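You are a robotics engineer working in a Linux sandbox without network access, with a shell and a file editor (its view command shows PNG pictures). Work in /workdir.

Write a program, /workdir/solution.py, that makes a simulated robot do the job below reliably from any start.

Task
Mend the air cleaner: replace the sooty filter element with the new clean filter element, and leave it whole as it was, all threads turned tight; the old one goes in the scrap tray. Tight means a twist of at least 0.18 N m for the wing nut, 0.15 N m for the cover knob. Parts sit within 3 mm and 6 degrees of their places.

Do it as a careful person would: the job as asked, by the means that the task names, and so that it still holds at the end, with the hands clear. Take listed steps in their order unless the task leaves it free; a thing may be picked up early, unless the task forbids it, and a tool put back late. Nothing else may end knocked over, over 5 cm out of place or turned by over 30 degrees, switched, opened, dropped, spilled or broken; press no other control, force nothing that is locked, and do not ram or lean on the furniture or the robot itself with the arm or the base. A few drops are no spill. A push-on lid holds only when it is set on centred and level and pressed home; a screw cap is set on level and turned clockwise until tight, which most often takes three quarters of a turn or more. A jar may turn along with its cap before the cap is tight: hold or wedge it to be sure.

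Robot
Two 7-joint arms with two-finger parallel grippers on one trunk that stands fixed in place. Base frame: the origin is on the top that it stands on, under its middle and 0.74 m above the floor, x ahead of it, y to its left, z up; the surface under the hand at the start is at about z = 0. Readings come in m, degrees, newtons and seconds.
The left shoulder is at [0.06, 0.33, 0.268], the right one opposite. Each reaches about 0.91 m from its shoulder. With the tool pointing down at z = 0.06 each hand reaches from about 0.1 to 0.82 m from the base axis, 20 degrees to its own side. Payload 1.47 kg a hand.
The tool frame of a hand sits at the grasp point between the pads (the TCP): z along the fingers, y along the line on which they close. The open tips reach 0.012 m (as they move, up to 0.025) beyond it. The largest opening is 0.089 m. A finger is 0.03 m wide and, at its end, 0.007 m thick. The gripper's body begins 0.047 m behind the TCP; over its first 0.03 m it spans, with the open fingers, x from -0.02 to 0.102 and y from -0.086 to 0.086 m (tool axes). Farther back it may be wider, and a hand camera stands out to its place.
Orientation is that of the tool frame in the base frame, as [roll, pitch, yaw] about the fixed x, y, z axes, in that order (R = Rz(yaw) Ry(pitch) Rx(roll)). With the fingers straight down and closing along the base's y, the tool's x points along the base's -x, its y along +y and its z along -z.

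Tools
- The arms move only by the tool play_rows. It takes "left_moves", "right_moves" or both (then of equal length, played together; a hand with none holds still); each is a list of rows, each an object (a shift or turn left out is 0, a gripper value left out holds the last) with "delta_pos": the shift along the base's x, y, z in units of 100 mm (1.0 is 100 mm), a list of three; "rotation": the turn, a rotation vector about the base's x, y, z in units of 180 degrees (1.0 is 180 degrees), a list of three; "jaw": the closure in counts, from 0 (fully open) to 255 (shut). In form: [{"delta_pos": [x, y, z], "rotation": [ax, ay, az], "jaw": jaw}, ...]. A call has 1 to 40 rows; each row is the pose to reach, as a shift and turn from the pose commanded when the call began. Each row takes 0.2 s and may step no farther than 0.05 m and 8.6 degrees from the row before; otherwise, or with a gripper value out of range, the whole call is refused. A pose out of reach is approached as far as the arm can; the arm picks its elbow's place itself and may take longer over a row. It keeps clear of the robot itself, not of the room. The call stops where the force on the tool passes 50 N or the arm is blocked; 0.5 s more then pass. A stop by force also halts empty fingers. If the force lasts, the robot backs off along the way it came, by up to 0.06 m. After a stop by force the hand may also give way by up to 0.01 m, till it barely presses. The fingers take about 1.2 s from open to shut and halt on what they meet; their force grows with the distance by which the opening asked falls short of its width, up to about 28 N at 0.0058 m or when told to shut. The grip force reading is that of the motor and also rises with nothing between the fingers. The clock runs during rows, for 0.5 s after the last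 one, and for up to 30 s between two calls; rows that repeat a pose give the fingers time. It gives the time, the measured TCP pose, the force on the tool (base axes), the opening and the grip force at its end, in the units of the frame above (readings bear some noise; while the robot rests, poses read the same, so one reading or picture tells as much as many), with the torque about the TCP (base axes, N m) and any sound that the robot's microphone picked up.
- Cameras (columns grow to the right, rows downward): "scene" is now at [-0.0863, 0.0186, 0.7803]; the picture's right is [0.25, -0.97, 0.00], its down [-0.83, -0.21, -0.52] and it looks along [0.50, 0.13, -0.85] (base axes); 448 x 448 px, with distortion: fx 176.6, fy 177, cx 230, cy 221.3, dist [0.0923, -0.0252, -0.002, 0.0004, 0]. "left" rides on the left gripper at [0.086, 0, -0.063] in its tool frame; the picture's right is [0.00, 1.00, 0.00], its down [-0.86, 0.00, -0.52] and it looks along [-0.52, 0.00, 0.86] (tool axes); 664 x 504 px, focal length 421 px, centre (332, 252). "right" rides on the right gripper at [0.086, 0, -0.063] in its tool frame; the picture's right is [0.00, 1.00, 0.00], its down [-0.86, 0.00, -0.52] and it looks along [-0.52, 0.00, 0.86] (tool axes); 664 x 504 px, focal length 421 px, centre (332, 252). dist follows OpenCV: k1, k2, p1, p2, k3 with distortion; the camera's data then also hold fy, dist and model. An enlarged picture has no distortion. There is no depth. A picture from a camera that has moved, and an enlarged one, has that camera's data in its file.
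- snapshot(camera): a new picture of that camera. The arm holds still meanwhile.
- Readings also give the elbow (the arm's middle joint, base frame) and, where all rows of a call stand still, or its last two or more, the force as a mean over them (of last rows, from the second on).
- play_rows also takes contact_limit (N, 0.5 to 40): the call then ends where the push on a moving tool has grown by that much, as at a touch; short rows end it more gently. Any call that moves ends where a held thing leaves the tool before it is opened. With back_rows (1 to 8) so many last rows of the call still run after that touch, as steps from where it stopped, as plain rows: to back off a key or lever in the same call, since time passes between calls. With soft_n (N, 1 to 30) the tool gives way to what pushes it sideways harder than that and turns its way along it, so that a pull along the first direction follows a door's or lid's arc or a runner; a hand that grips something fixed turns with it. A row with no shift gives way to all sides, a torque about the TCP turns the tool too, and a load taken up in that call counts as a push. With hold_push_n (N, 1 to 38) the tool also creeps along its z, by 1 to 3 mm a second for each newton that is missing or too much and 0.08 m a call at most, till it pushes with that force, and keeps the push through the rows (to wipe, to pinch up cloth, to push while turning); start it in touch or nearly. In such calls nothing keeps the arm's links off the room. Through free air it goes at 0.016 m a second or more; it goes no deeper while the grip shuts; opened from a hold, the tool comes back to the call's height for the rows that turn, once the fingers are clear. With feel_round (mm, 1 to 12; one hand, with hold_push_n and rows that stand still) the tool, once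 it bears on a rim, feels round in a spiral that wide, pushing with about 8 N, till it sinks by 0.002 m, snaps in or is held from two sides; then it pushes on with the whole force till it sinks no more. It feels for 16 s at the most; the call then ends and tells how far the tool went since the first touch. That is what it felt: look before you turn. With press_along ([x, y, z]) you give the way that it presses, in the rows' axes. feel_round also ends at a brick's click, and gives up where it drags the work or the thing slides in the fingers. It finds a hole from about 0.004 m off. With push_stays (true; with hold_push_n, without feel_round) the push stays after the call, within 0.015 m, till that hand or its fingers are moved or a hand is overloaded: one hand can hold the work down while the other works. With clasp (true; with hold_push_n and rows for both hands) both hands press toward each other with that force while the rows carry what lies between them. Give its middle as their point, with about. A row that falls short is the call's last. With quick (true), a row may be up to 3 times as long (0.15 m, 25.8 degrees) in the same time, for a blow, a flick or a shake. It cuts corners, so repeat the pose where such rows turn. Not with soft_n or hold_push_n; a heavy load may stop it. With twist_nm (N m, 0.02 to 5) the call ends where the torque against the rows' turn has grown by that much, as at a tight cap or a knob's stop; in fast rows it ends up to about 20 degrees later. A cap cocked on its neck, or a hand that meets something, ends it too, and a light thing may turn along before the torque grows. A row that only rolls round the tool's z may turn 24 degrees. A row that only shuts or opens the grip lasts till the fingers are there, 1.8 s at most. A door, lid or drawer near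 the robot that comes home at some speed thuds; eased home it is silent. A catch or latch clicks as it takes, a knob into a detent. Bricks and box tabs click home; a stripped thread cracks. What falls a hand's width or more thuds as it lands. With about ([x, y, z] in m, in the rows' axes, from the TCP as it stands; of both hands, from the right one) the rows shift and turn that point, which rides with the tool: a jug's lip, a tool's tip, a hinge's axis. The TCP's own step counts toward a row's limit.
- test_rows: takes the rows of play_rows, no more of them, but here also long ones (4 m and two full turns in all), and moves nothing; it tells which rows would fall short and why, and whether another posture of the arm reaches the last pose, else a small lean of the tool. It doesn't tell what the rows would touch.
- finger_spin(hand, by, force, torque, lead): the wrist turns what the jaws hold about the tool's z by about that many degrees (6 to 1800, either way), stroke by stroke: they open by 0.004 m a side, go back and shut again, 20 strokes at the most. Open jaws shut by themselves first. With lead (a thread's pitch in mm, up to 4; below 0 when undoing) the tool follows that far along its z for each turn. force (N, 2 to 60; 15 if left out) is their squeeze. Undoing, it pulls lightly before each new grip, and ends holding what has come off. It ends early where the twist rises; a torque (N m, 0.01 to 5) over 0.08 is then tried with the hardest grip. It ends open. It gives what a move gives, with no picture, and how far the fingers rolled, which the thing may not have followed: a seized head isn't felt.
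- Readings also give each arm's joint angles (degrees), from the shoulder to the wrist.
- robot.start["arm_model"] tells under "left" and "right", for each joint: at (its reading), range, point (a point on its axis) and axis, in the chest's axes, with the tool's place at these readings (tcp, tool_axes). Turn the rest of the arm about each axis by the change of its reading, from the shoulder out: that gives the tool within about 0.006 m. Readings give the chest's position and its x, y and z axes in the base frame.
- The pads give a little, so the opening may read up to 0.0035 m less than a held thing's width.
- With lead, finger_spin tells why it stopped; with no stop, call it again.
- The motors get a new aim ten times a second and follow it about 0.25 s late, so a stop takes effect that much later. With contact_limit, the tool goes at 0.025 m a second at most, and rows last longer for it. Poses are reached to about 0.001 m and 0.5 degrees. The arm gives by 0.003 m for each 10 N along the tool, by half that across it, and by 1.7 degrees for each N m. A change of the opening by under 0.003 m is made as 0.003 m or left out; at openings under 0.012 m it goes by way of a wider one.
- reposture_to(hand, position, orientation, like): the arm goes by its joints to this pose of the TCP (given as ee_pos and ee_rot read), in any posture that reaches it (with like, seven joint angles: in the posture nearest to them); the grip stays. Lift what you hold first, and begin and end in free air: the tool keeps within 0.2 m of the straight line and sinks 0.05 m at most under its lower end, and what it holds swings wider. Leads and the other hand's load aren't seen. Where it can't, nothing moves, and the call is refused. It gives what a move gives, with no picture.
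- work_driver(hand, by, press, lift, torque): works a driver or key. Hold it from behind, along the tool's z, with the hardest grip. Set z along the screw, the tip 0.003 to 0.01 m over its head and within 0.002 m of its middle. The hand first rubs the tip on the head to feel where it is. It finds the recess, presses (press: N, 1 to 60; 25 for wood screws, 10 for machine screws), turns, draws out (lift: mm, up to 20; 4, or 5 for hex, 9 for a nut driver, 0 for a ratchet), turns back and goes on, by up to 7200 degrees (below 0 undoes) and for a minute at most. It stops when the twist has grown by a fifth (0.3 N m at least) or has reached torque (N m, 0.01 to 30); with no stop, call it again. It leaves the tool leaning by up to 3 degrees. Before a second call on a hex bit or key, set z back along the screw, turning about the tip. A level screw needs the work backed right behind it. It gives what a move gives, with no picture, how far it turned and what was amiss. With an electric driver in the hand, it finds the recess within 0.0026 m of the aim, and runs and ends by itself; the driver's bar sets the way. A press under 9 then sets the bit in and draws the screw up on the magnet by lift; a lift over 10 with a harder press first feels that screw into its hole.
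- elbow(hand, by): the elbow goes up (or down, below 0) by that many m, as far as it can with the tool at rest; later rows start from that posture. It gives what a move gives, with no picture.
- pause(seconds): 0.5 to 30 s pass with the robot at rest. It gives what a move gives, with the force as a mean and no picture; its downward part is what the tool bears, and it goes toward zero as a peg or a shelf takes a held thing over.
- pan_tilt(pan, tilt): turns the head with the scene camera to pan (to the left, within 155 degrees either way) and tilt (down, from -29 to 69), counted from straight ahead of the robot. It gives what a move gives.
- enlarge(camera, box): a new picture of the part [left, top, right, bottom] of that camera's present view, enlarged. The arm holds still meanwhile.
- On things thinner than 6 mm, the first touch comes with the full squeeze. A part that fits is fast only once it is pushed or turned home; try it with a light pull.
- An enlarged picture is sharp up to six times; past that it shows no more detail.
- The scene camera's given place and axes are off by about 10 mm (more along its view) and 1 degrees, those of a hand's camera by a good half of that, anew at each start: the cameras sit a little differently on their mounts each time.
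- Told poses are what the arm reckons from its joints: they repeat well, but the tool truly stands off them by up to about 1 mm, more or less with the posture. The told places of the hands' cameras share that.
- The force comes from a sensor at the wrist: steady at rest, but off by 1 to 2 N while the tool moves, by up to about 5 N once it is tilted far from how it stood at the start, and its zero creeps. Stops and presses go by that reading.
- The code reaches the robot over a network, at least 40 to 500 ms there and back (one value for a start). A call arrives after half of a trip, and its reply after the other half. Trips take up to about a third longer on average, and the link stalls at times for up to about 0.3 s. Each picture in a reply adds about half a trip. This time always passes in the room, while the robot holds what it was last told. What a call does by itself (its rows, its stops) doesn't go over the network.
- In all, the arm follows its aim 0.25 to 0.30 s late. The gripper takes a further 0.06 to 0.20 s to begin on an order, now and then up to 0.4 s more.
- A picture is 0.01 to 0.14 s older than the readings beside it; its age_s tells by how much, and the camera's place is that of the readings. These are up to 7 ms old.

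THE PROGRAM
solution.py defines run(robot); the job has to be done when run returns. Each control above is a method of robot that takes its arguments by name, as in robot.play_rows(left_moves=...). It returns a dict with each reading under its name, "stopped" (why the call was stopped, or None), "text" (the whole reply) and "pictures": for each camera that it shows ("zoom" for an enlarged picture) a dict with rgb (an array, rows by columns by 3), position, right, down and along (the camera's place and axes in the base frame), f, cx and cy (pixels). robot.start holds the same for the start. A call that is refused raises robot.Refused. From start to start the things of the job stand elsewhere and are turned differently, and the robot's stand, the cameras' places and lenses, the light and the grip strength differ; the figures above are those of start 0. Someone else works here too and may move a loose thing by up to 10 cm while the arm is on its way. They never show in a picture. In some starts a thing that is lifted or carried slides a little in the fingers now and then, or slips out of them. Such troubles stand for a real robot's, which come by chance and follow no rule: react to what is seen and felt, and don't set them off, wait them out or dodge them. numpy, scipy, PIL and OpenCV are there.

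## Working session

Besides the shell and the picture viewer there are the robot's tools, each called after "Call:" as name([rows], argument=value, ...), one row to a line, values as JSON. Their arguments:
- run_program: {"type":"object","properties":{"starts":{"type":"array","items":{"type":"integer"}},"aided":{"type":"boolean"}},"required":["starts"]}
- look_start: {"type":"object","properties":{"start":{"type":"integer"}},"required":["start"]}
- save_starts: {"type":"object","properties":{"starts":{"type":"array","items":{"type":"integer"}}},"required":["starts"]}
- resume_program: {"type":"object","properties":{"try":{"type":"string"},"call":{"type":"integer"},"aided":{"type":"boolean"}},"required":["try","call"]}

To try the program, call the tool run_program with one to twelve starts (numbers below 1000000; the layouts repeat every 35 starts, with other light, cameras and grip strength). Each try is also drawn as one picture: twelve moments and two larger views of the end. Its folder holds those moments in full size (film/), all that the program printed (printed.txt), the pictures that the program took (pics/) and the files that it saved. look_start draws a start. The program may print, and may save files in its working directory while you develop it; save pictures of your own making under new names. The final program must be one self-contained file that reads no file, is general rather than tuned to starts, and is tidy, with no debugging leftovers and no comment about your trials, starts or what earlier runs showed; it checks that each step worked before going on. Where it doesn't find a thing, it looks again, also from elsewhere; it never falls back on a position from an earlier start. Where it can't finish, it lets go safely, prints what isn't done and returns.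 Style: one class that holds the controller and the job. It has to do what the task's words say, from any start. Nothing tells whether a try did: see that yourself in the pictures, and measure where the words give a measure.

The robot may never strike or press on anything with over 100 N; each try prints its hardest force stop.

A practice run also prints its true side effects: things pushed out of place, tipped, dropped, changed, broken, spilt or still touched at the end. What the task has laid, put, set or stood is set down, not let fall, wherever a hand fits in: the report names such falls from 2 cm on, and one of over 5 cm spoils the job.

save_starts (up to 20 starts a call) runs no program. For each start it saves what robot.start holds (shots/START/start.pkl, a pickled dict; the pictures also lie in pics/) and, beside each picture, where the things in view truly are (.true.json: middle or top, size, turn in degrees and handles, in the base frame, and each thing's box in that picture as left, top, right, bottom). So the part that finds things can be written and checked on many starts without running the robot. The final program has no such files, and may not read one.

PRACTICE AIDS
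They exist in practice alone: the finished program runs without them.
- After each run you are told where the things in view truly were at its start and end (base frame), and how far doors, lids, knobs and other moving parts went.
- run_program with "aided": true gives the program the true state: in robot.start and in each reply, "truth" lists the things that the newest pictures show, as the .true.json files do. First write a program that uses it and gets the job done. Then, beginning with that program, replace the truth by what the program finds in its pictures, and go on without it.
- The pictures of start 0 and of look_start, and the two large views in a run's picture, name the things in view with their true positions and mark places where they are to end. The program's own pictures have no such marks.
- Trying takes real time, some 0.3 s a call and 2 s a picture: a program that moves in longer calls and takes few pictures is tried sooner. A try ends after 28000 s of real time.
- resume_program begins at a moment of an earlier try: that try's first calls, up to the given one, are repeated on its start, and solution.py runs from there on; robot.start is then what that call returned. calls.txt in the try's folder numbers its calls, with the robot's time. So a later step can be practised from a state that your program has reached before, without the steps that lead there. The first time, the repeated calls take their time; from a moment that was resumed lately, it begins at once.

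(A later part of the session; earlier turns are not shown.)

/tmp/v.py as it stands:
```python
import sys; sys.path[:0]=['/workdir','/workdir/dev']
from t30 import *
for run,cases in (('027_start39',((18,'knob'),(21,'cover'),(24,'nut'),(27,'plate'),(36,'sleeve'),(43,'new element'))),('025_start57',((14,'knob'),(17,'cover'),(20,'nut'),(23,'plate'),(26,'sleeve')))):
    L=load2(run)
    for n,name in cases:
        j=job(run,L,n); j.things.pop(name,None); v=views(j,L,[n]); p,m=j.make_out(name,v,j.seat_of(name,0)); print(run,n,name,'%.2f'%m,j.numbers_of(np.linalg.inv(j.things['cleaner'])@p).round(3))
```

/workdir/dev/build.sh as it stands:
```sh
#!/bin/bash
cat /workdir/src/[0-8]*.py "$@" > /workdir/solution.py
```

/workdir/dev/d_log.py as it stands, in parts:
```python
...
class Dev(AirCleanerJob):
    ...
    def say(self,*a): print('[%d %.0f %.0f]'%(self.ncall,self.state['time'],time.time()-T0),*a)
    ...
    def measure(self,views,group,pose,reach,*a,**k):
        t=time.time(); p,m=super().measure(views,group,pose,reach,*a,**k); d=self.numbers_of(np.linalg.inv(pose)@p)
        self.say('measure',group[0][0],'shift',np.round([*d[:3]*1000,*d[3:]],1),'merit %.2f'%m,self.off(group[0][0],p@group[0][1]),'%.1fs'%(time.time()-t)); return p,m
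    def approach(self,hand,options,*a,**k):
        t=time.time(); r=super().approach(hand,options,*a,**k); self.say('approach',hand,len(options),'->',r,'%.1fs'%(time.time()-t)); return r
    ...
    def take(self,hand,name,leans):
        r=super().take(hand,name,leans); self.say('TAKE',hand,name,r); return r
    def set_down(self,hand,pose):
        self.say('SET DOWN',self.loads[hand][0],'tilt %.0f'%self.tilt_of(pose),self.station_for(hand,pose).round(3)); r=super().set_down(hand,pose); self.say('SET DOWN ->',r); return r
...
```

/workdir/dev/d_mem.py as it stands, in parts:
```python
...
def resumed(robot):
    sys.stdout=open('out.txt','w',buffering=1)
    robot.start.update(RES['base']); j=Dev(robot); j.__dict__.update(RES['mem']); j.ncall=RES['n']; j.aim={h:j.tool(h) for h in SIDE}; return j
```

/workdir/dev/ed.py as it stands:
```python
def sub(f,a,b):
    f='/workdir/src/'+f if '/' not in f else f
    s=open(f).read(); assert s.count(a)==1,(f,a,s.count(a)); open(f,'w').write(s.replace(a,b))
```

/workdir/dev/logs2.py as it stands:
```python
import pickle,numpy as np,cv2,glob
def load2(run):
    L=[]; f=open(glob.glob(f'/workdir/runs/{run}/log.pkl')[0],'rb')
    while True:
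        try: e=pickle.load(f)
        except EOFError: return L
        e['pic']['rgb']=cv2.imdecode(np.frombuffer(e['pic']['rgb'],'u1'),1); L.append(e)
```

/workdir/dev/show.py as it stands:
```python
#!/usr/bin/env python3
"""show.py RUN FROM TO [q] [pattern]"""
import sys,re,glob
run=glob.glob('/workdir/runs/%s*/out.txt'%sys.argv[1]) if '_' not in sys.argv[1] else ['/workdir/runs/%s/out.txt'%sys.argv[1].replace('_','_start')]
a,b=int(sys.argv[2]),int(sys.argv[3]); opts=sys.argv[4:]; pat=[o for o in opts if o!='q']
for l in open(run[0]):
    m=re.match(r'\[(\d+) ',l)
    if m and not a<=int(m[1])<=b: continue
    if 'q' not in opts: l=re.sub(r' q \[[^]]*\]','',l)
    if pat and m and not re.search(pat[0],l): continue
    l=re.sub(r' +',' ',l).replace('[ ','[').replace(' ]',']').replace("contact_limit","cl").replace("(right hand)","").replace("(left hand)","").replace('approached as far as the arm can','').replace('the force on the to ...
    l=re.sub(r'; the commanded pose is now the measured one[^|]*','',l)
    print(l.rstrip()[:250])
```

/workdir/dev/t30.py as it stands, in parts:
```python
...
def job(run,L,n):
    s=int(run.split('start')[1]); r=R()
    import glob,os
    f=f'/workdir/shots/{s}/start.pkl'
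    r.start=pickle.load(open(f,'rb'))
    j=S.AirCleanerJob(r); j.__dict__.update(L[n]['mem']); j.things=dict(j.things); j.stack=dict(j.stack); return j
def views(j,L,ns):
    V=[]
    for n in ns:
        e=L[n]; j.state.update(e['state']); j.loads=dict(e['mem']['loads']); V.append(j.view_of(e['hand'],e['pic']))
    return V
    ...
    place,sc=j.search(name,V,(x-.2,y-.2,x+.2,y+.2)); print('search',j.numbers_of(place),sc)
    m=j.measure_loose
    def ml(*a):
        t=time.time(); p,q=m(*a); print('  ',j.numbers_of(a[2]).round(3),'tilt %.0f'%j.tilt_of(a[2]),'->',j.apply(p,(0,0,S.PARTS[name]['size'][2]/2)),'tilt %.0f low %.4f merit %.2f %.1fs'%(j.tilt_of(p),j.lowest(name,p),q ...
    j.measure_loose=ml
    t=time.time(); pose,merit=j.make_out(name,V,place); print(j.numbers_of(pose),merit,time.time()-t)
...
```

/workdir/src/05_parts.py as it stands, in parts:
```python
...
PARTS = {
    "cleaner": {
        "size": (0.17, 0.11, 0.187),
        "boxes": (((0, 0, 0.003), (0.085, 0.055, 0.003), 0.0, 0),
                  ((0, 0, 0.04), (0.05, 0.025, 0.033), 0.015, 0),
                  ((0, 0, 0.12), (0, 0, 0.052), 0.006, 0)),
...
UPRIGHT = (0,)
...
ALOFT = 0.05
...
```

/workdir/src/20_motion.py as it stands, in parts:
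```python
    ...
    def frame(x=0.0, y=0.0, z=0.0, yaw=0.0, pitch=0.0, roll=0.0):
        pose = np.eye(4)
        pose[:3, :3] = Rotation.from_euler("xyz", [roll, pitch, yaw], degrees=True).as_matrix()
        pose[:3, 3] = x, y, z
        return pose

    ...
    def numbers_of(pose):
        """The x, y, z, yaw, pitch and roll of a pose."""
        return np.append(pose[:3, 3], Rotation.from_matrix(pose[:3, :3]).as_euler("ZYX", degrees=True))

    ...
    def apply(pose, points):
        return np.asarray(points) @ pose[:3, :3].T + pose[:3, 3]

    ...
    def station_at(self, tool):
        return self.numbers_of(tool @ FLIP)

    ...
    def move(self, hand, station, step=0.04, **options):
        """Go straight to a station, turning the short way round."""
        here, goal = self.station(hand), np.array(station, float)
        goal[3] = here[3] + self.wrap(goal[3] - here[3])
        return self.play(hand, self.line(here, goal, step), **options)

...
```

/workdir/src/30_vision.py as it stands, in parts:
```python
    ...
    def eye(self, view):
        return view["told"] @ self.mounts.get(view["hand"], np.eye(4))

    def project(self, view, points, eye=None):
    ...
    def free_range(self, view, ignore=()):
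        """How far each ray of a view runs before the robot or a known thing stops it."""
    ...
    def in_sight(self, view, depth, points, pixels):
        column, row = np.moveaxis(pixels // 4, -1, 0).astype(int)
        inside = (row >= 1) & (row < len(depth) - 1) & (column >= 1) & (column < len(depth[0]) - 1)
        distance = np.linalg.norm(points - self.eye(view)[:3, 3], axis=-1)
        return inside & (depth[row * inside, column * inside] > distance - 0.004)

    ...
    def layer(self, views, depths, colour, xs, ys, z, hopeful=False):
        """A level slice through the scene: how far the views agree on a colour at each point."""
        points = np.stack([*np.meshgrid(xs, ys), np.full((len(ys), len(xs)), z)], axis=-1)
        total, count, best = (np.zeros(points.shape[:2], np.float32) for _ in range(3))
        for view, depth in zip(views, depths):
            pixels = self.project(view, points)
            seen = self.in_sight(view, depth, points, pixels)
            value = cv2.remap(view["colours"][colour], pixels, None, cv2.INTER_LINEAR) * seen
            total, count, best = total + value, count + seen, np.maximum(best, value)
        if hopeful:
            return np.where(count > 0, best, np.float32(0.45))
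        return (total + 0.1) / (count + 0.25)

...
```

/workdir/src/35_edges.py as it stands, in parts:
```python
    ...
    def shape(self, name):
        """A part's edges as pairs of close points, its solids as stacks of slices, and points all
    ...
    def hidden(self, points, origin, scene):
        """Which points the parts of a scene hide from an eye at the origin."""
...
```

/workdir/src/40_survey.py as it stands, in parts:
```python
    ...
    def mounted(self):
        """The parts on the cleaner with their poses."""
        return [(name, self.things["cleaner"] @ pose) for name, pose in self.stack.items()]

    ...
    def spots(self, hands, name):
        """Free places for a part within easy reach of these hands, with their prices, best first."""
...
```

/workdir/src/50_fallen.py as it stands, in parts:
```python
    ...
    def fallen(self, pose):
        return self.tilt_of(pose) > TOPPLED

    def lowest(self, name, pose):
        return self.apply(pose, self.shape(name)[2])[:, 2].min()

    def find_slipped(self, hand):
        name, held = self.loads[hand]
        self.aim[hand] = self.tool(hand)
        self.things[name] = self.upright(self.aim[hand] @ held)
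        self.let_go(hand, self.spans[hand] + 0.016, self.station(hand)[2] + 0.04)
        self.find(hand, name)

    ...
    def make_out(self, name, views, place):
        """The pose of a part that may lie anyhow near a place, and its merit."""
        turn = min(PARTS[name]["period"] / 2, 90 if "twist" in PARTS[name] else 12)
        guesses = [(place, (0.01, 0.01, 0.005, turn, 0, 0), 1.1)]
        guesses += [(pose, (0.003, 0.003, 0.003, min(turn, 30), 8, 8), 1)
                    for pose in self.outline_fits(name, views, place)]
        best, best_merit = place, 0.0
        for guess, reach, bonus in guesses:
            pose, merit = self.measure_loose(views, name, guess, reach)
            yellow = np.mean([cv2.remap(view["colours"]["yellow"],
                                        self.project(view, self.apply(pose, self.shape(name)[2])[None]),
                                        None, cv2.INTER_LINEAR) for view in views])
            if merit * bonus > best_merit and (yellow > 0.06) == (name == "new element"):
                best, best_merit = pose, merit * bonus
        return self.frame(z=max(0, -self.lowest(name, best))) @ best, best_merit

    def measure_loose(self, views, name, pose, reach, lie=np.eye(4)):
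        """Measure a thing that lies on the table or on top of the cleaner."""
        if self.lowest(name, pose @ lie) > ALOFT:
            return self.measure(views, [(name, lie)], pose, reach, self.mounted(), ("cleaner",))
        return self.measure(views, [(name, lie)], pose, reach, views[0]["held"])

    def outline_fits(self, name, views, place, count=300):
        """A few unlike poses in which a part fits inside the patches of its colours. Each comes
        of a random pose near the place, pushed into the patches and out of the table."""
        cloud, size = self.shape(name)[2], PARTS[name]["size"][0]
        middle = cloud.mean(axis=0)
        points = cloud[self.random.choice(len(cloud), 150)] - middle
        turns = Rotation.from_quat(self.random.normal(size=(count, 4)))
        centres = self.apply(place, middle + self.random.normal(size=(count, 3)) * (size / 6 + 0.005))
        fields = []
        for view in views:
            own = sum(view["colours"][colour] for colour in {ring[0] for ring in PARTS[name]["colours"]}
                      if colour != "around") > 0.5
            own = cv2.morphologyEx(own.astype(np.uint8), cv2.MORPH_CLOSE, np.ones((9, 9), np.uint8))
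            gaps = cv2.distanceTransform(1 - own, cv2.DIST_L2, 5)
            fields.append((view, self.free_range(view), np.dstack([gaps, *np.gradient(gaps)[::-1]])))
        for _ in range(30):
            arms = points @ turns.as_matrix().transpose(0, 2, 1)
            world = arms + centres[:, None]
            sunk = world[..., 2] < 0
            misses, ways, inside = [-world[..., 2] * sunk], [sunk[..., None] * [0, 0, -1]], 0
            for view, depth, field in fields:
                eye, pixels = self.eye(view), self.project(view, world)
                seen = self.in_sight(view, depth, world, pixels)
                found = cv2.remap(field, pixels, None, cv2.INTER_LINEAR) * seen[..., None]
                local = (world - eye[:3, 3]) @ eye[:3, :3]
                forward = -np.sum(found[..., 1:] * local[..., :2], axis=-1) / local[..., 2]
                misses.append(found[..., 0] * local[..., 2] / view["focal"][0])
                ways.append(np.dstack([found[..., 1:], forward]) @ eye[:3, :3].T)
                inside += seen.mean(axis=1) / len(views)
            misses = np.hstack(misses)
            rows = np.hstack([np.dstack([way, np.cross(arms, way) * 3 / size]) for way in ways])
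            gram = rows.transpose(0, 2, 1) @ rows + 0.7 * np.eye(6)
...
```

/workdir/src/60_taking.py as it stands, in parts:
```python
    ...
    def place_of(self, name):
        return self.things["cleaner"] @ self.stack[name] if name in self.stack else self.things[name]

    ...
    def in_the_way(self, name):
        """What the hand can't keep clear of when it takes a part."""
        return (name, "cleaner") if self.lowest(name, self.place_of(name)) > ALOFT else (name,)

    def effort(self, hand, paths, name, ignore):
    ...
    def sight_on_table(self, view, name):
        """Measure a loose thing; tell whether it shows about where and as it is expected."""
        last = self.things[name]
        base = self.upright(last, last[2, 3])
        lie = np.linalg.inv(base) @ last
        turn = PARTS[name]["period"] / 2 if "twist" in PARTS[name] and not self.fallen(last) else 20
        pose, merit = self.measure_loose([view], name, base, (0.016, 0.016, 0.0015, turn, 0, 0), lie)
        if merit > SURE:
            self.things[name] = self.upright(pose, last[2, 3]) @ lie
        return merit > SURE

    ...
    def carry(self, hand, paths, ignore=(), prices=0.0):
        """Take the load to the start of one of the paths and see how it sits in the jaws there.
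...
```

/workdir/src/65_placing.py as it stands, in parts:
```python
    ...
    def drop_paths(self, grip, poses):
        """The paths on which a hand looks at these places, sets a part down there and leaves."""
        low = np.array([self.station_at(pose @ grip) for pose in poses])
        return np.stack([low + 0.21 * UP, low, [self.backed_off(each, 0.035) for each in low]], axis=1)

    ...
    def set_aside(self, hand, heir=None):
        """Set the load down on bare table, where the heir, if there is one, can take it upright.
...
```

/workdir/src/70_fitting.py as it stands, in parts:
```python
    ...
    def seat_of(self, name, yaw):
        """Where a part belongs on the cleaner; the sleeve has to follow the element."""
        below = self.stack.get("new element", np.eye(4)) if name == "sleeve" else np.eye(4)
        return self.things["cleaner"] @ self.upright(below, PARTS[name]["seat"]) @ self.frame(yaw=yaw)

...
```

```bash
cd /workdir; cat > /tmp/e7.py <<'EOF'
import sys; sys.path.insert(0,'/workdir/dev')
from ed import sub
F='50_fallen.py'
s=open('/workdir/src/'+F).read()
a=s.index('        best, best_merit = place, 0.0'); b=s.index('    def measure_loose(self')
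s=s[:a]+'''        best, best_merit = place, 0.0
        for guess, reach, bonus in guesses:
            pose, merit = self.measure_loose(views, name, guess, reach)
            cloud = self.apply(pose, self.shape(name)[2])
            near = np.linalg.norm(cloud.mean(axis=0)[:2] - place[:2, 3]) < 0.07
            if merit * bonus > best_merit and near and self.coloured_like(name, views, cloud):
                best, best_merit = pose, merit * bonus
        return self.frame(z=max(0, -self.lowest(name, best))) @ best, best_merit

    def patches(self, view, name):
        """How far each pixel is from the colours of a part, and the slope of that distance."""
        if name not in view:
            colours = {ring[0] for ring in PARTS[name]["colours"]} - {"around"}
            own = (sum(view["colours"][colour] for colour in colours) > 0.5).astype(np.uint8)
            own = cv2.morphologyEx(own, cv2.MORPH_CLOSE, np.ones((9, 9), np.uint8))
            gaps = cv2.distanceTransform(1 - own, cv2.DIST_L2, 5)
            view[name] = np.dstack([gaps, *np.gradient(gaps)[::-1]]), self.free_range(view)
        return view[name]

    def coloured_like(self, name, views, cloud):
        """Whether the views show a part's colours at these points. Only the new element is yellow."""
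        own, yellow = [], []
        for view in views:
            field, depth = self.patches(view, name)
            pixels = self.project(view, cloud[None])
            seen = self.in_sight(view, depth, cloud[None], pixels)
            own.extend(cv2.remap(field, pixels, None, cv2.INTER_LINEAR)[seen, 0] < 3)
            yellow.extend(cv2.remap(view["colours"]["yellow"], pixels, None, cv2.INTER_LINEAR)[seen])
        return bool(own) and np.mean(own) > 0.8 and (np.mean(yellow) > 0.06) == (name == "new element")

'''+s[b:]
a=s.index('        fields = []'); b=s.index('        for _ in range(30):')
s=s[:a]+s[b:]
open('/workdir/src/'+F,'w').write(s)
sub(F,'''            for view, depth, field in fields:
''','''            for view in views:
                field, depth = self.patches(view, name)
''')
EOF
python3 /tmp/e7.py; dev/build.sh; python3 /tmp/v.py; for a in "030_39 nut 2 3" "030_39 cover 66 67" "030_39 plate 57 58" "030_39 nut 38 39" "027_69 sleeve 28 30"; do python3 dev/t30.py $a | sed -n 9p; done; python3 dev/t30.py 029_39 "new element" 1 2 | sed -n 9p;  python3 dev/t30.py 029_39 "new element" 6 7 | sed -n 9p
```

```text
027_start39 18 knob 0.00 [ 0.    -0.     0.167  0.     0.     0.   ]
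027_start39 21 cover 0.00 [ 0.     0.     0.078 -0.     0.     0.   ]
027_start39 24 nut 0.23 [   0.005    0.021    0.164  160.175   -8.771 -125.506]
027_start39 27 plate 0.58 [ 0.007 -0.001  0.133 -0.13   0.     0.   ]
027_start39 36 sleeve 0.00 [0.    0.    0.082 0.    0.    0.   ]
027_start39 43 new element 0.34 [  0.061  -0.046   0.092 -49.371 -31.869  12.384]
025_start57 14 knob 0.17 [   0.039    0.032    0.139 -116.204  -25.554 -159.384]
025_start57 17 cover 0.00 [ 0.    -0.     0.078  0.     0.     0.   ]
025_start57 20 nut 0.38 [  0.005  -0.018   0.153   0.082 -14.045  98.91 ]
025_start57 23 plate 0.54 [-0.007  0.     0.133 -0.051  0.     0.   ]
025_start57 26 sleeve 0.50 [ -0.047  -0.003   0.077  12.265  68.365 172.324]
[ -0.2661  -0.5047   0.0084 157.5427 -12.8169  95.3367] 0.5242718446601942 5.199502944946289
[-0.2868 -0.3087  0.0397 36.8023  4.2496 90.5619] 0.7053045186640472 4.577675104141235
[ 0.0071  0.1493  0.0004 46.0697  0.      0.    ] 1.0435897435897437 4.938856840133667
[ 0.2587 -0.1582  0.0001 -9.7453  0.      0.    ] 0.7041666666666667 4.991970539093018
[  0.4571   0.3295   0.0284  -0.297   -3.1389 -89.8244] 0.6850393700787402 8.689508438110352
[   0.2569    0.1022    0.0274 -132.7817   -2.9237  -99.3777] 0.8287937743190662 5.697277307510376
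[-0.1162  0.1861  0.     89.9955  0.      0.    ] 0.9526315789473685 5.444696426391602
```

```bash
cd /workdir; cat > /tmp/e8.py <<'EOF'
import sys; sys.path.insert(0,'/workdir/dev')
from ed import sub
F='50_fallen.py'
s=open('/workdir/src/'+F).read()
a=s.index('    def coloured_like(self'); b=s.index('    def outline_fits(self')
s=s[:a]+'''    def coloured_like(self, name, views, pose):
        """Whether the views show a part's colours at this pose. Only the new element is yellow."""
        cloud, (around, ignore) = self.apply(pose, self.shape(name)[2]), self.surroundings(name, pose)
        own, yellow = [], []
        for view in views:
            pixels = self.project(view, cloud[None])
            seen = self.in_sight(view, self.free_range(view, ignore), cloud[None], pixels)
            seen &= ~self.hidden(cloud, self.eye(view)[:3, 3], around)
            own.extend(cv2.remap(self.patches(view, name), pixels, None, cv2.INTER_LINEAR)[seen, 0] < 3)
            yellow.extend(cv2.remap(view["colours"]["yellow"], pixels, None, cv2.INTER_LINEAR)[seen])
        return (len(own) > 0.35 * len(views) * len(cloud) and np.mean(own) > 0.8
                and (np.mean(yellow) > 0.06) == (name == "new element"))

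    def surroundings(self, name, pose):
        """For a thing on top of the cleaner, the exact shapes to use there, and whose boxes not to."""
        return (self.mounted(), ("cleaner",)) if self.lowest(name, pose) > ALOFT else ([], ())

'''+s[b:]
open('/workdir/src/'+F,'w').write(s)
sub(F,'''            pose, merit = self.measure_loose(views, name, guess, reach)
            cloud = self.apply(pose, self.shape(name)[2])
            near = np.linalg.norm(cloud.mean(axis=0)[:2] - place[:2, 3]) < 0.07
            if merit * bonus > best_merit and near and self.coloured_like(name, views, cloud):
''','''            pose, merit = self.measure(views, [(name, np.eye(4))], guess, reach,
                                       *self.surroundings(name, guess))
            near = np.linalg.norm(pose[:2, 3] - place[:2, 3]) < 0.04 + PARTS[name]["size"][0] / 2
            if merit * bonus > best_merit and near and self.coloured_like(name, views, pose):
''')
sub(F,'''np.dstack([gaps, *np.gradient(gaps)[::-1]]), self.free_range(view)
''','''np.dstack([gaps, *np.gradient(gaps)[::-1]])
''')
sub(F,'''        for _ in range(30):
''','''        depths = [self.free_range(view) for view in views]
        for _ in range(30):
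''')
sub(F,'''            for view in views:
                field, depth = self.patches(view, name)
                eye, pixels''','''            for view, depth in zip(views, depths):
                eye, pixels''')
sub(F,'found = cv2.remap(field, pixels, None, cv2.INTER_LINEAR) * seen[..., None]','found = cv2.remap(self.patches(view, name), pixels, None, cv2.INTER_LINEAR) * seen[..., None]')
T='60_taking.py'
sub(T,'''        pose, merit = self.measure_loose([view], name, base, (0.016, 0.016, 0.0015, turn, 0, 0), lie)
''','''        around, ignore = self.surroundings(name, last)
        pose, merit = self.measure([view], [(name, lie)], base, (0.016, 0.016, 0.0015, turn, 0, 0),
                                   around + view["held"], ignore)
''')
sub(T,'''        return (name, "cleaner") if self.lowest(name, self.place_of(name)) > ALOFT else (name,)
''','''        return name, *self.surroundings(name, self.place_of(name))[1]
''')
sub('/workdir/dev/t30.py','''    m=j.measure_loose
''','''    m=j.measure
''')
sub('/workdir/dev/t30.py','j.measure_loose=ml','j.measure=ml')
EOF
python3 /tmp/e8.py; dev/build.sh; python3 /tmp/v.py; for a in "030_39 nut 2 3" "030_39 cover 66 67" "030_39 plate 57 58" "030_39 nut 38 39" "027_69 sleeve 28 30"; do python3 dev/t30.py $a | sed -n 9p; done; python3 dev/t30.py 029_39 "new element" 1 2 | sed -n 9p
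cat > /tmp/v2.py <<'EOF'
import sys; sys.path[:0]=['/workdir','/workdir/dev']
from t30 import *
for run,cases in (('027_start39',((15,'knob'),(18,'cover'),(21,'nut'),(24,'plate'),(27,'sleeve'),(36,'old element'))),):
    L=load2(run)
    for n,name in cases:
        j=job(run,L,n); j.stack.pop(name,None); v=views(j,L,[n]); p,m=j.make_out(name,v,j.seat_of(name,0)); print('present',run,n,name,'%.2f'%m,j.numbers_of(np.linalg.inv(j.things['cleaner'])@p).round(3))
EOF
python3 /tmp/v2.py
```

```text
027_start39 18 knob 0.00 [ 0.    -0.     0.167  0.     0.     0.   ]
027_start39 21 cover 0.00 [ 0.     0.     0.078 -0.     0.     0.   ]
027_start39 24 nut 0.23 [   0.005    0.021    0.164  160.175   -8.771 -125.506]
027_start39 27 plate 0.58 [ 0.007 -0.001  0.133 -0.13   0.     0.   ]
027_start39 36 sleeve 0.00 [0.    0.    0.082 0.    0.    0.   ]
027_start39 43 new element 0.34 [  0.061  -0.046   0.092 -49.371 -31.869  12.384]
025_start57 14 knob 0.00 [-0.     0.     0.167  0.     0.     0.   ]
025_start57 17 cover 0.00 [ 0.    -0.     0.078  0.     0.     0.   ]
025_start57 20 nut 0.38 [  0.005  -0.018   0.153   0.082 -14.045  98.91 ]
025_start57 23 plate 0.54 [-0.007  0.     0.133 -0.051  0.     0.   ]
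025_start57 26 sleeve 0.00 [0.    0.    0.082 0.    0.    0.   ]
[ -0.2661  -0.5047   0.0084 157.5427 -12.8169  95.3367] 0.5242718446601942 4.653412580490112
[-0.2868 -0.3087  0.0397 36.8023  4.2496 90.5619] 0.7053045186640472 4.4639294147491455
[ 0.0071  0.1493  0.0004 46.0697  0.      0.    ] 1.0435897435897437 3.7305991649627686
[ 0.2587 -0.1582  0.0001 -9.7453  0.      0.    ] 0.7041666666666667 4.435094356536865
[  0.4571   0.3295   0.0284  -0.297   -3.1389 -89.8244] 0.6850393700787402 7.80317759513855
[   0.2569    0.1022    0.0274 -132.7817   -2.9237  -99.3777] 0.8287937743190662 6.319936990737915
present 027_start39 15 knob 0.89 [-0.    -0.     0.168  0.223  0.     0.   ]
present 027_start39 18 cover 1.01 [ 0.    -0.     0.078 -0.042  0.     0.   ]
present 027_start39 21 nut 0.69 [ 0.001 -0.001  0.14   0.076  0.     0.   ]
present 027_start39 24 plate 1.01 [-0.001  0.001  0.126  0.418  0.     0.   ]
present 027_start39 27 sleeve 1.02 [ 0.001 -0.001  0.083 -0.049  0.     0.   ]
present 027_start39 36 old element 0.89 [ 0.     0.001  0.078 -0.149  0.     0.   ]
```

```bash
cd /workdir; cat > /tmp/e9.py <<'EOF'
import sys; sys.path.insert(0,'/workdir/dev')
from ed import sub
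F='50_fallen.py'
sub(F,'''        own, yellow = [], []
''','''        samples = []
''')
sub(F,'''            own.extend(cv2.remap(self.patches(view, name), pixels, None, cv2.INTER_LINEAR)[seen, 0] < 3)
            yellow.extend(cv2.remap(view["colours"]["yellow"], pixels, None, cv2.INTER_LINEAR)[seen])
        return (len(own) > 0.35 * len(views) * len(cloud) and np.mean(own) > 0.8
                and (np.mean(yellow) > 0.06) == (name == "new element"))
''','''            maps = np.dstack([self.patches(view, name)[..., 0] < 3, view["colours"]["yellow"],
                              view["colours"][PARTS[name]["colours"][0][0]]]).astype(np.float32)
            samples.extend(cv2.remap(maps, pixels, None, cv2.INTER_LINEAR)[seen])
        if len(samples) < 0.35 * len(views) * len(cloud):
            return False
        own, yellow, main = np.mean(samples, axis=0)
        return own > 0.8 and main > 0.25 and (yellow > 0.06) == (name == "new element")
''')
EOF
python3 /tmp/e9.py; dev/build.sh; python3 /tmp/v.py | grep plate; python3 /tmp/v2.py | grep plate; python3 dev/t30.py 030_39 plate 57 58 | sed -n 9p
cat > dev/d_x.py <<'EOF'
def best_spots(j,hand,name):
    return [s for s,_ in j.spots([hand],name)[:8]]
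def overturn(j,hand,name,lean):
    if not j.take(hand,name,(lean,-lean)): j.say('NO TAKE'); return
    held=j.loads[hand][1]; sgn=np.sign(j.station_at(np.linalg.inv(held))[4])
    lie=j.frame(yaw=j.station_at(np.linalg.inv(held))[3]); lie=j.frame(pitch=-sgn*120)@np.linalg.inv(lie)
    c=j.apply(lie,j.shape(name)[2]); lie=j.frame(*-c[:,:2].mean(axis=0),0.012-c[:,2].min())@lie
    poses=[j.frame(*s,yaw)@lie for s in best_spots(j,hand,'cover') for yaw in range(0,360,45)]
    paths=j.drop_paths(np.linalg.inv(held),poses); k=j.approach(hand,paths)
    j.say('OVERTURN',name,k,None if k is None else paths[k,1])
    if k is None: j.set_aside(hand); return
    j.move(hand,paths[k,1],step=0.01,contact_limit=5); j.find_slipped(hand)
def right(j,hand,name):
    for n in range(4):
        try:
            if not j.loads[hand] and not j.fallen(j.place_of(name)): j.say('UPRIGHT',name,'after',n); return
            if j.loads[hand] or j.take(hand,name,UPRIGHT): j.set_aside(hand,hand)
        except j.Slipped: j.say('SLIPPED'); j.find_slipped(hand)
def run(robot):
    j=resumed(robot); hand='right'; j.things['new element']=j.frame(0.257,0.102,0.027,-132.788,-2.91,-99.375)
    for name in ('knob','plate','nut','sleeve'):
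        try:
            try: overturn(j,hand,name,60)
            except j.Slipped: j.say('SLIPPED'); j.find_slipped(hand)
            right(j,hand,name)
        except Exception:
            import traceback; traceback.print_exc(file=sys.stdout)
            if j.loads[hand]: break
EOF
dev/build.sh dev/d_log.py dev/d_mem.py dev/d_x.py
```

```text
027_start39 27 plate 0.20 [ -0.042   0.008   0.178 176.204 -18.049 -38.698]
025_start57 23 plate 0.00 [0.    0.    0.126 0.    0.    0.   ]
present 027_start39 24 plate 1.01 [-0.001  0.001  0.126  0.418  0.     0.   ]
[ 0.0071  0.1493  0.0004 46.0697  0.      0.    ] 1.0435897435897437 4.9883434772491455
```

Call:
resume_program(try="027_start39", call=372, aided=true)

```text
start 39: the program ran to its end; ended at 845 s after 78 calls; force stops 0; side effects: none; picture: runs/031_start39/film.png
truly, at the start (base frame, m): clean filter element middle [0.205, -0.303, 0.024], turned -138.0 degrees; filter cover middle [0.1, -0.12, 0.123], turned 90.0 degrees; cover knob middle [0.1, -0.12, 0.176], turned 90.0 degrees; scrap tray top [0.079, -0.514, 0.004], turned 77.0 degrees
truly, at the end (base frame, m): clean filter element middle [0.276, 0.086, 0.023], turned -132.0 degrees; foam sleeve middle [0.25, -0.52, 0.021], turned 45.0 degrees; filter plate middle [0.008, 0.152, 0.007], turned -133.0 degrees; filter cover middle [0.16, 0.079, 0.045], turned 90.0 degrees; wing nut middle [0.272, -0.163, 0.01], turned -130.0 degrees; cover knob middle [0.23, -0.07, 0.009], turned -148.0 degrees; sooty filter element middle [0.091, -0.533, 0.028], turned -103.0 degrees; scrap tray top [0.079, -0.514, 0.004], turned 77.0 degrees; scrap tray middle [0.079, -0.514, 0.013], turned 77.0 degrees
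```

```bash
cd /workdir; python3 dev/show.py 031_39 0 9999 '[A-Z]{4}|search|Error|Traceback' | grep -v TOUCH | cut -c1-220
```

```text
[379 705 14] LINE UP right knob (array([0.244, -0.067, 0.03 , 149.735, -60. , 0.]), 'span 0.0305 price 5.0 after 0')
[384 714 25] TAKE right knob True
[384 714 33] OVERTURN knob None None
[389 730 61] SET DOWN knob tilt 0 [0.244 -0.078 0.03 148.162 -61.287 1.612]
[396 741 74] SET DOWN -> True
[398 742 76] UPRIGHT knob after 0
[398 742 79] LINE UP right plate None
[398 742 79] TAKE right plate False
[398 742 79] NO TAKE
[398 742 79] UPRIGHT plate after 0
[406 762 105] LINE UP right nut (array([0.274, -0.138, 0.03 , -137.595, -60. , 0.]), 'span 0.0160 price 5.0 after 0')
[411 770 112] TAKE right nut True
[411 770 119] OVERTURN nut None None
[416 786 143] SET DOWN nut tilt 0 [0.28 -0.149 0.028 -156.164 -53.369 17.259]
[423 799 158] SET DOWN -> True
[425 800 160] UPRIGHT nut after 0
[431 810 173] LINE UP right sleeve (array([0.228, -0.565, 0.051, 45.111, -60. , -0.]), 'span 0.0560 price 5.0 after 0')
[436 819 185] TAKE right sleeve True
[436 819 193] OVERTURN sleeve None None
[441 831 213] SET DOWN sleeve tilt 0 [0.239 -0.531 0.051 45.295 -60.448 -0.256]
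[448 844 232] SET DOWN -> True
[450 845 234] UPRIGHT sleeve after 0
```

```bash
cd /workdir; python3 - <<'EOF'
s=open('dev/d_x.py').read()
a=s.index('def overturn'); b=s.index('def right')
s=s[:a]+'''def overturn(j,hand,name,lean):
    if name=='plate': j.take(hand,name,UPRIGHT); j.set_aside(hand,None) if False else None; spot(j,hand)
    if not j.take(hand,name,(-lean,)): j.say('NO TAKE'); return
    for z in (0.095,0.11,0.13):
        paths=np.array([[(*s[:2],z+0.1,yaw,70,0),(*s[:2],z,yaw,70,0)] for s in best_spots(j,hand,'cover') for yaw in range(0,360,45)]); k=j.approach(hand,paths)
        if k is not None: break
    j.say('OVERTURN',name,k,None if k is None else paths[k,1])
    if k is None: j.set_aside(hand); return
    j.move(hand,paths[k,1],step=0.01,contact_limit=5); j.find_slipped(hand)
def spot(j,hand):
    poses=[j.frame(*s,yaw) for s in best_spots(j,hand,'cover') if s[1]<-0.15 and s[0]>0.1 for yaw in range(0,360,45)] or [j.frame(*s,yaw) for s in best_spots(j,hand,'cover') for yaw in range(0,360,45)]
    k,v=j.carry(hand,j.drop_paths(np.linalg.inv(j.loads[hand][1]),poses)); j.set_down(hand,poses[k])
'''+s[b:]
open('dev/d_x.py','w').write(s)
EOF
dev/build.sh dev/d_log.py dev/d_mem.py dev/d_x.py
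```

```text
(no output)
```

Call:
resume_program(try="027_start39", call=372, aided=true)

```text
start 39: the program ran to its end; ended at 1054 s after 188 calls; force stops 0; side effects: none; picture: runs/032_start39/film.png
truly, at the start (base frame, m): clean filter element middle [0.205, -0.303, 0.024], turned -138.0 degrees; filter cover middle [0.1, -0.12, 0.123], turned 90.0 degrees; cover knob middle [0.1, -0.12, 0.176], turned 90.0 degrees; scrap tray top [0.079, -0.514, 0.004], turned 77.0 degrees
truly, at the end (base frame, m): clean filter element middle [0.276, 0.086, 0.023], turned -132.0 degrees; foam sleeve middle [0.193, -0.594, 0.021], turned 44.0 degrees; filter plate middle [-0.117, 0.192, 0.007], turned -126.0 degrees; filter cover middle [0.16, 0.079, 0.045], turned 90.0 degrees; cover knob middle [0.231, -0.07, 0.009], turned -132.0 degrees; sooty filter element middle [0.091, -0.533, 0.028], turned -103.0 degrees; scrap tray top [0.079, -0.514, 0.004], turned 77.0 degrees; scrap tray middle [0.079, -0.514, 0.013], turned 77.0 degrees
```

```bash
cd /workdir; python3 dev/show.py 032_39 0 9999 '[A-Z]{4}|search|Error|Traceback' | grep -v TOUCH | cut -c1-220
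```

```text
[379 706 15] LINE UP right knob (array([0.244, -0.067, 0.03 , 149.593, -60. , 0.]), 'span 0.0305 price 5.0 after 0')
[384 714 25] TAKE right knob True
[389 738 74] OVERTURN knob 21 [-0.14 -0.52 0.095 225. 70. 0.]
[393 746 85] FIND knob
[397 752 93] search knob 1 [-0.1616 -0.4369 0. 54.] 0.70 err [2.4 1.1 10. -23.] tilt 49 0.1s
[404 762 114] MADE OUT knob [-0.1631 -0.4375 0.0136] yaw 137 tilt 49 merit 0.63 TRUE [-0.164, -0.438, 0.013] yaw 137.0 tilt 49
[404 762 114] FOUND knob [-0.165 -0.445 0.007 136.866 29.998 41.307]
[410 778 138] LINE UP right knob (array([-0.166, -0.437, 0.032, -111.537, -3.832, 8.481]), 'span 0.0320 price 2.9 after 12')
[415 788 149] TAKE right knob True
[422 812 200] SET DOWN knob tilt 12 [0.245 -0.074 0.03 -14.063 37.282 0.568]
[429 823 215] SET DOWN -> True
[429 823 215] FIND knob
[433 828 223] search knob 1 [0.2314 -0.0704 0. 12.] 0.77 err [0.4 -0.4 0. 24.] 0.1s
[440 838 241] MADE OUT knob [0.2298 -0.0701 0.0109] yaw -12 tilt 0 merit 0.98 TRUE [0.231, -0.07, 0.009] yaw -132.0 tilt 0
[440 838 241] FOUND knob [0.23 -0.07 0.001 -12.072 0. 0.]
[440 838 241] UPRIGHT knob after 1
[446 850 255] LINE UP right plate (array([0.009, 0.151, 0.03 , 1.409, 0. , -0.]), 'span 0.0240 price 0.0 after 0')
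[451 859 263] TAKE right plate True
[455 864 275] SET DOWN plate tilt 0 [-0.101 0.191 0.03 1.339 0.189 0.004]
[462 877 287] SET DOWN -> True
[471 896 309] LINE UP right plate (array([-0.086, 0.191, 0.033, -178.988, -60. , 0.]), 'span 0.0240 price 9.0 after 0')
[480 908 319] TAKE right plate False
[480 908 319] NO TAKE
[480 908 319] UPRIGHT plate after 0
[489 926 341] LINE UP right nut (array([0.273, -0.138, 0.03 , -136.868, -60. , -0.]), 'span 0.0160 price 5.0 after 0')
[494 935 349] TAKE right nut True
[497 948 375] REFUSED reposture_to it found no way there; nothing moved
[497 948 376] REFUSED reposture_to it found no way there; nothing moved
[497 948 377] REFUSED reposture_to it found no way there; nothing moved
[497 948 378] REFUSED reposture_to it found no way there; nothing moved
[497 948 379] REFUSED reposture_to it found no way there; nothing moved
[497 948 380] REFUSED reposture_to it found no way there; nothing moved
[497 948 381] REFUSED reposture_to it found no way there; nothing moved
[497 948 383] REFUSED reposture_to it found no way there; nothing moved
[504 971 420] OVERTURN nut 38 [-0.13 -0.58 0.095 270. 70. 0.]
[506 977 428] SLIPPED
[509 982 432] FIND nut
[513 987 441] search nut 1 [-0.129 -0.6281 0. 90.] 0.77 err [1. 0.9 0. 0.] 0.1s
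[520 997 461] MADE OUT nut [-0.1295 -0.6289 0.0104] yaw 90 tilt 0 merit 0.83 TRUE [-0.13, -0.629, 0.01] yaw -90.0 tilt 0
[520 997 461] FOUND nut [-0.129 -0.629 0. 89.863 0. 0.]
[520 997 461] UPRIGHT nut after 0
[527 1019 486] LINE UP right sleeve (array([0.229, -0.564, 0.051, 45.231, -60. , -0.]), 'span 0.0560 price 5.0 after 0')
[532 1028 497] TAKE right sleeve True
[536 1038 513] SLIPPED
[539 1041 517] FIND sleeve
[543 1044 522] search sleeve 1 [0.1914 -0.5915 0. 42.] 0.71 err [-1.6 2.5 0. -2.] 0.2s
[550 1054 540] MADE OUT sleeve [0.1927 -0.5929 0.0206] yaw 44 tilt 0 merit 1.05 TRUE [0.193, -0.594, 0.021] yaw 44.0 tilt 0
[550 1054 540] FOUND sleeve [0.193 -0.593 0. 44.148 0. 0.]
[550 1054 540] UPRIGHT sleeve after 0
```

```bash
cd /workdir; ls; ls src dev; wc -l src/*.py; ls runs | tail -20; nproc
```

```text
dev
mont.py
pics
runs
shots
solution.py
src
src_v1
start0
tab.py
dev:
build.sh
cache
cam0.py
d_full.py
d_log.py
d_mem.py
d_survey.py
d_sv.py
d_t.py
d_x.py
diag.py
diag2.py
diag3.py
ed.py
eff.py
ev0.py
evl.py
evs.py
kin0.py
lay.py
lib0.py
logs.py
logs2.py
mk.sh
mkres.py
mock.py
ov.py
ov2.py
plan.py
sheet.py
show.py
shp.py
sol_v1.py
t1.py
t10.py
t11.py
t12.py
t13.py
t14.py
t15.py
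t16.py
t17.py
t18.py
t19.py
t2.py
t20.py
t3.py
t30.py
t31.py
t4.py
t5.py
t6.py
t7.py
t8.py
t9.py
tab2.py
truth.pkl
truth0.pkl
views.py

src:
00_head.py
05_parts.py
10_init.py
20_motion.py
30_vision.py
35_edges.py
40_survey.py
50_fallen.py
60_taking.py
65_placing.py
70_fitting.py
80_job.py
90_run.py
    57 src/00_head.py
   146 src/05_parts.py
    29 src/10_init.py
   446 src/20_motion.py
   175 src/30_vision.py
   165 src/35_edges.py
   173 src/40_survey.py
   207 src/50_fallen.py
   186 src/60_taking.py
   109 src/65_placing.py
   121 src/70_fitting.py
    88 src/80_job.py
     8 src/90_run.py
  1910 total
022_start33
022_start4
022_start5
022_start7
022_start8
022_start9
023_start22
023_start27
023_start33
023_start7
024_start33
025_start35
025_start57
026_start35
027_start39
027_start69
029_start39
030_start39
031_start39
032_start39
2
```

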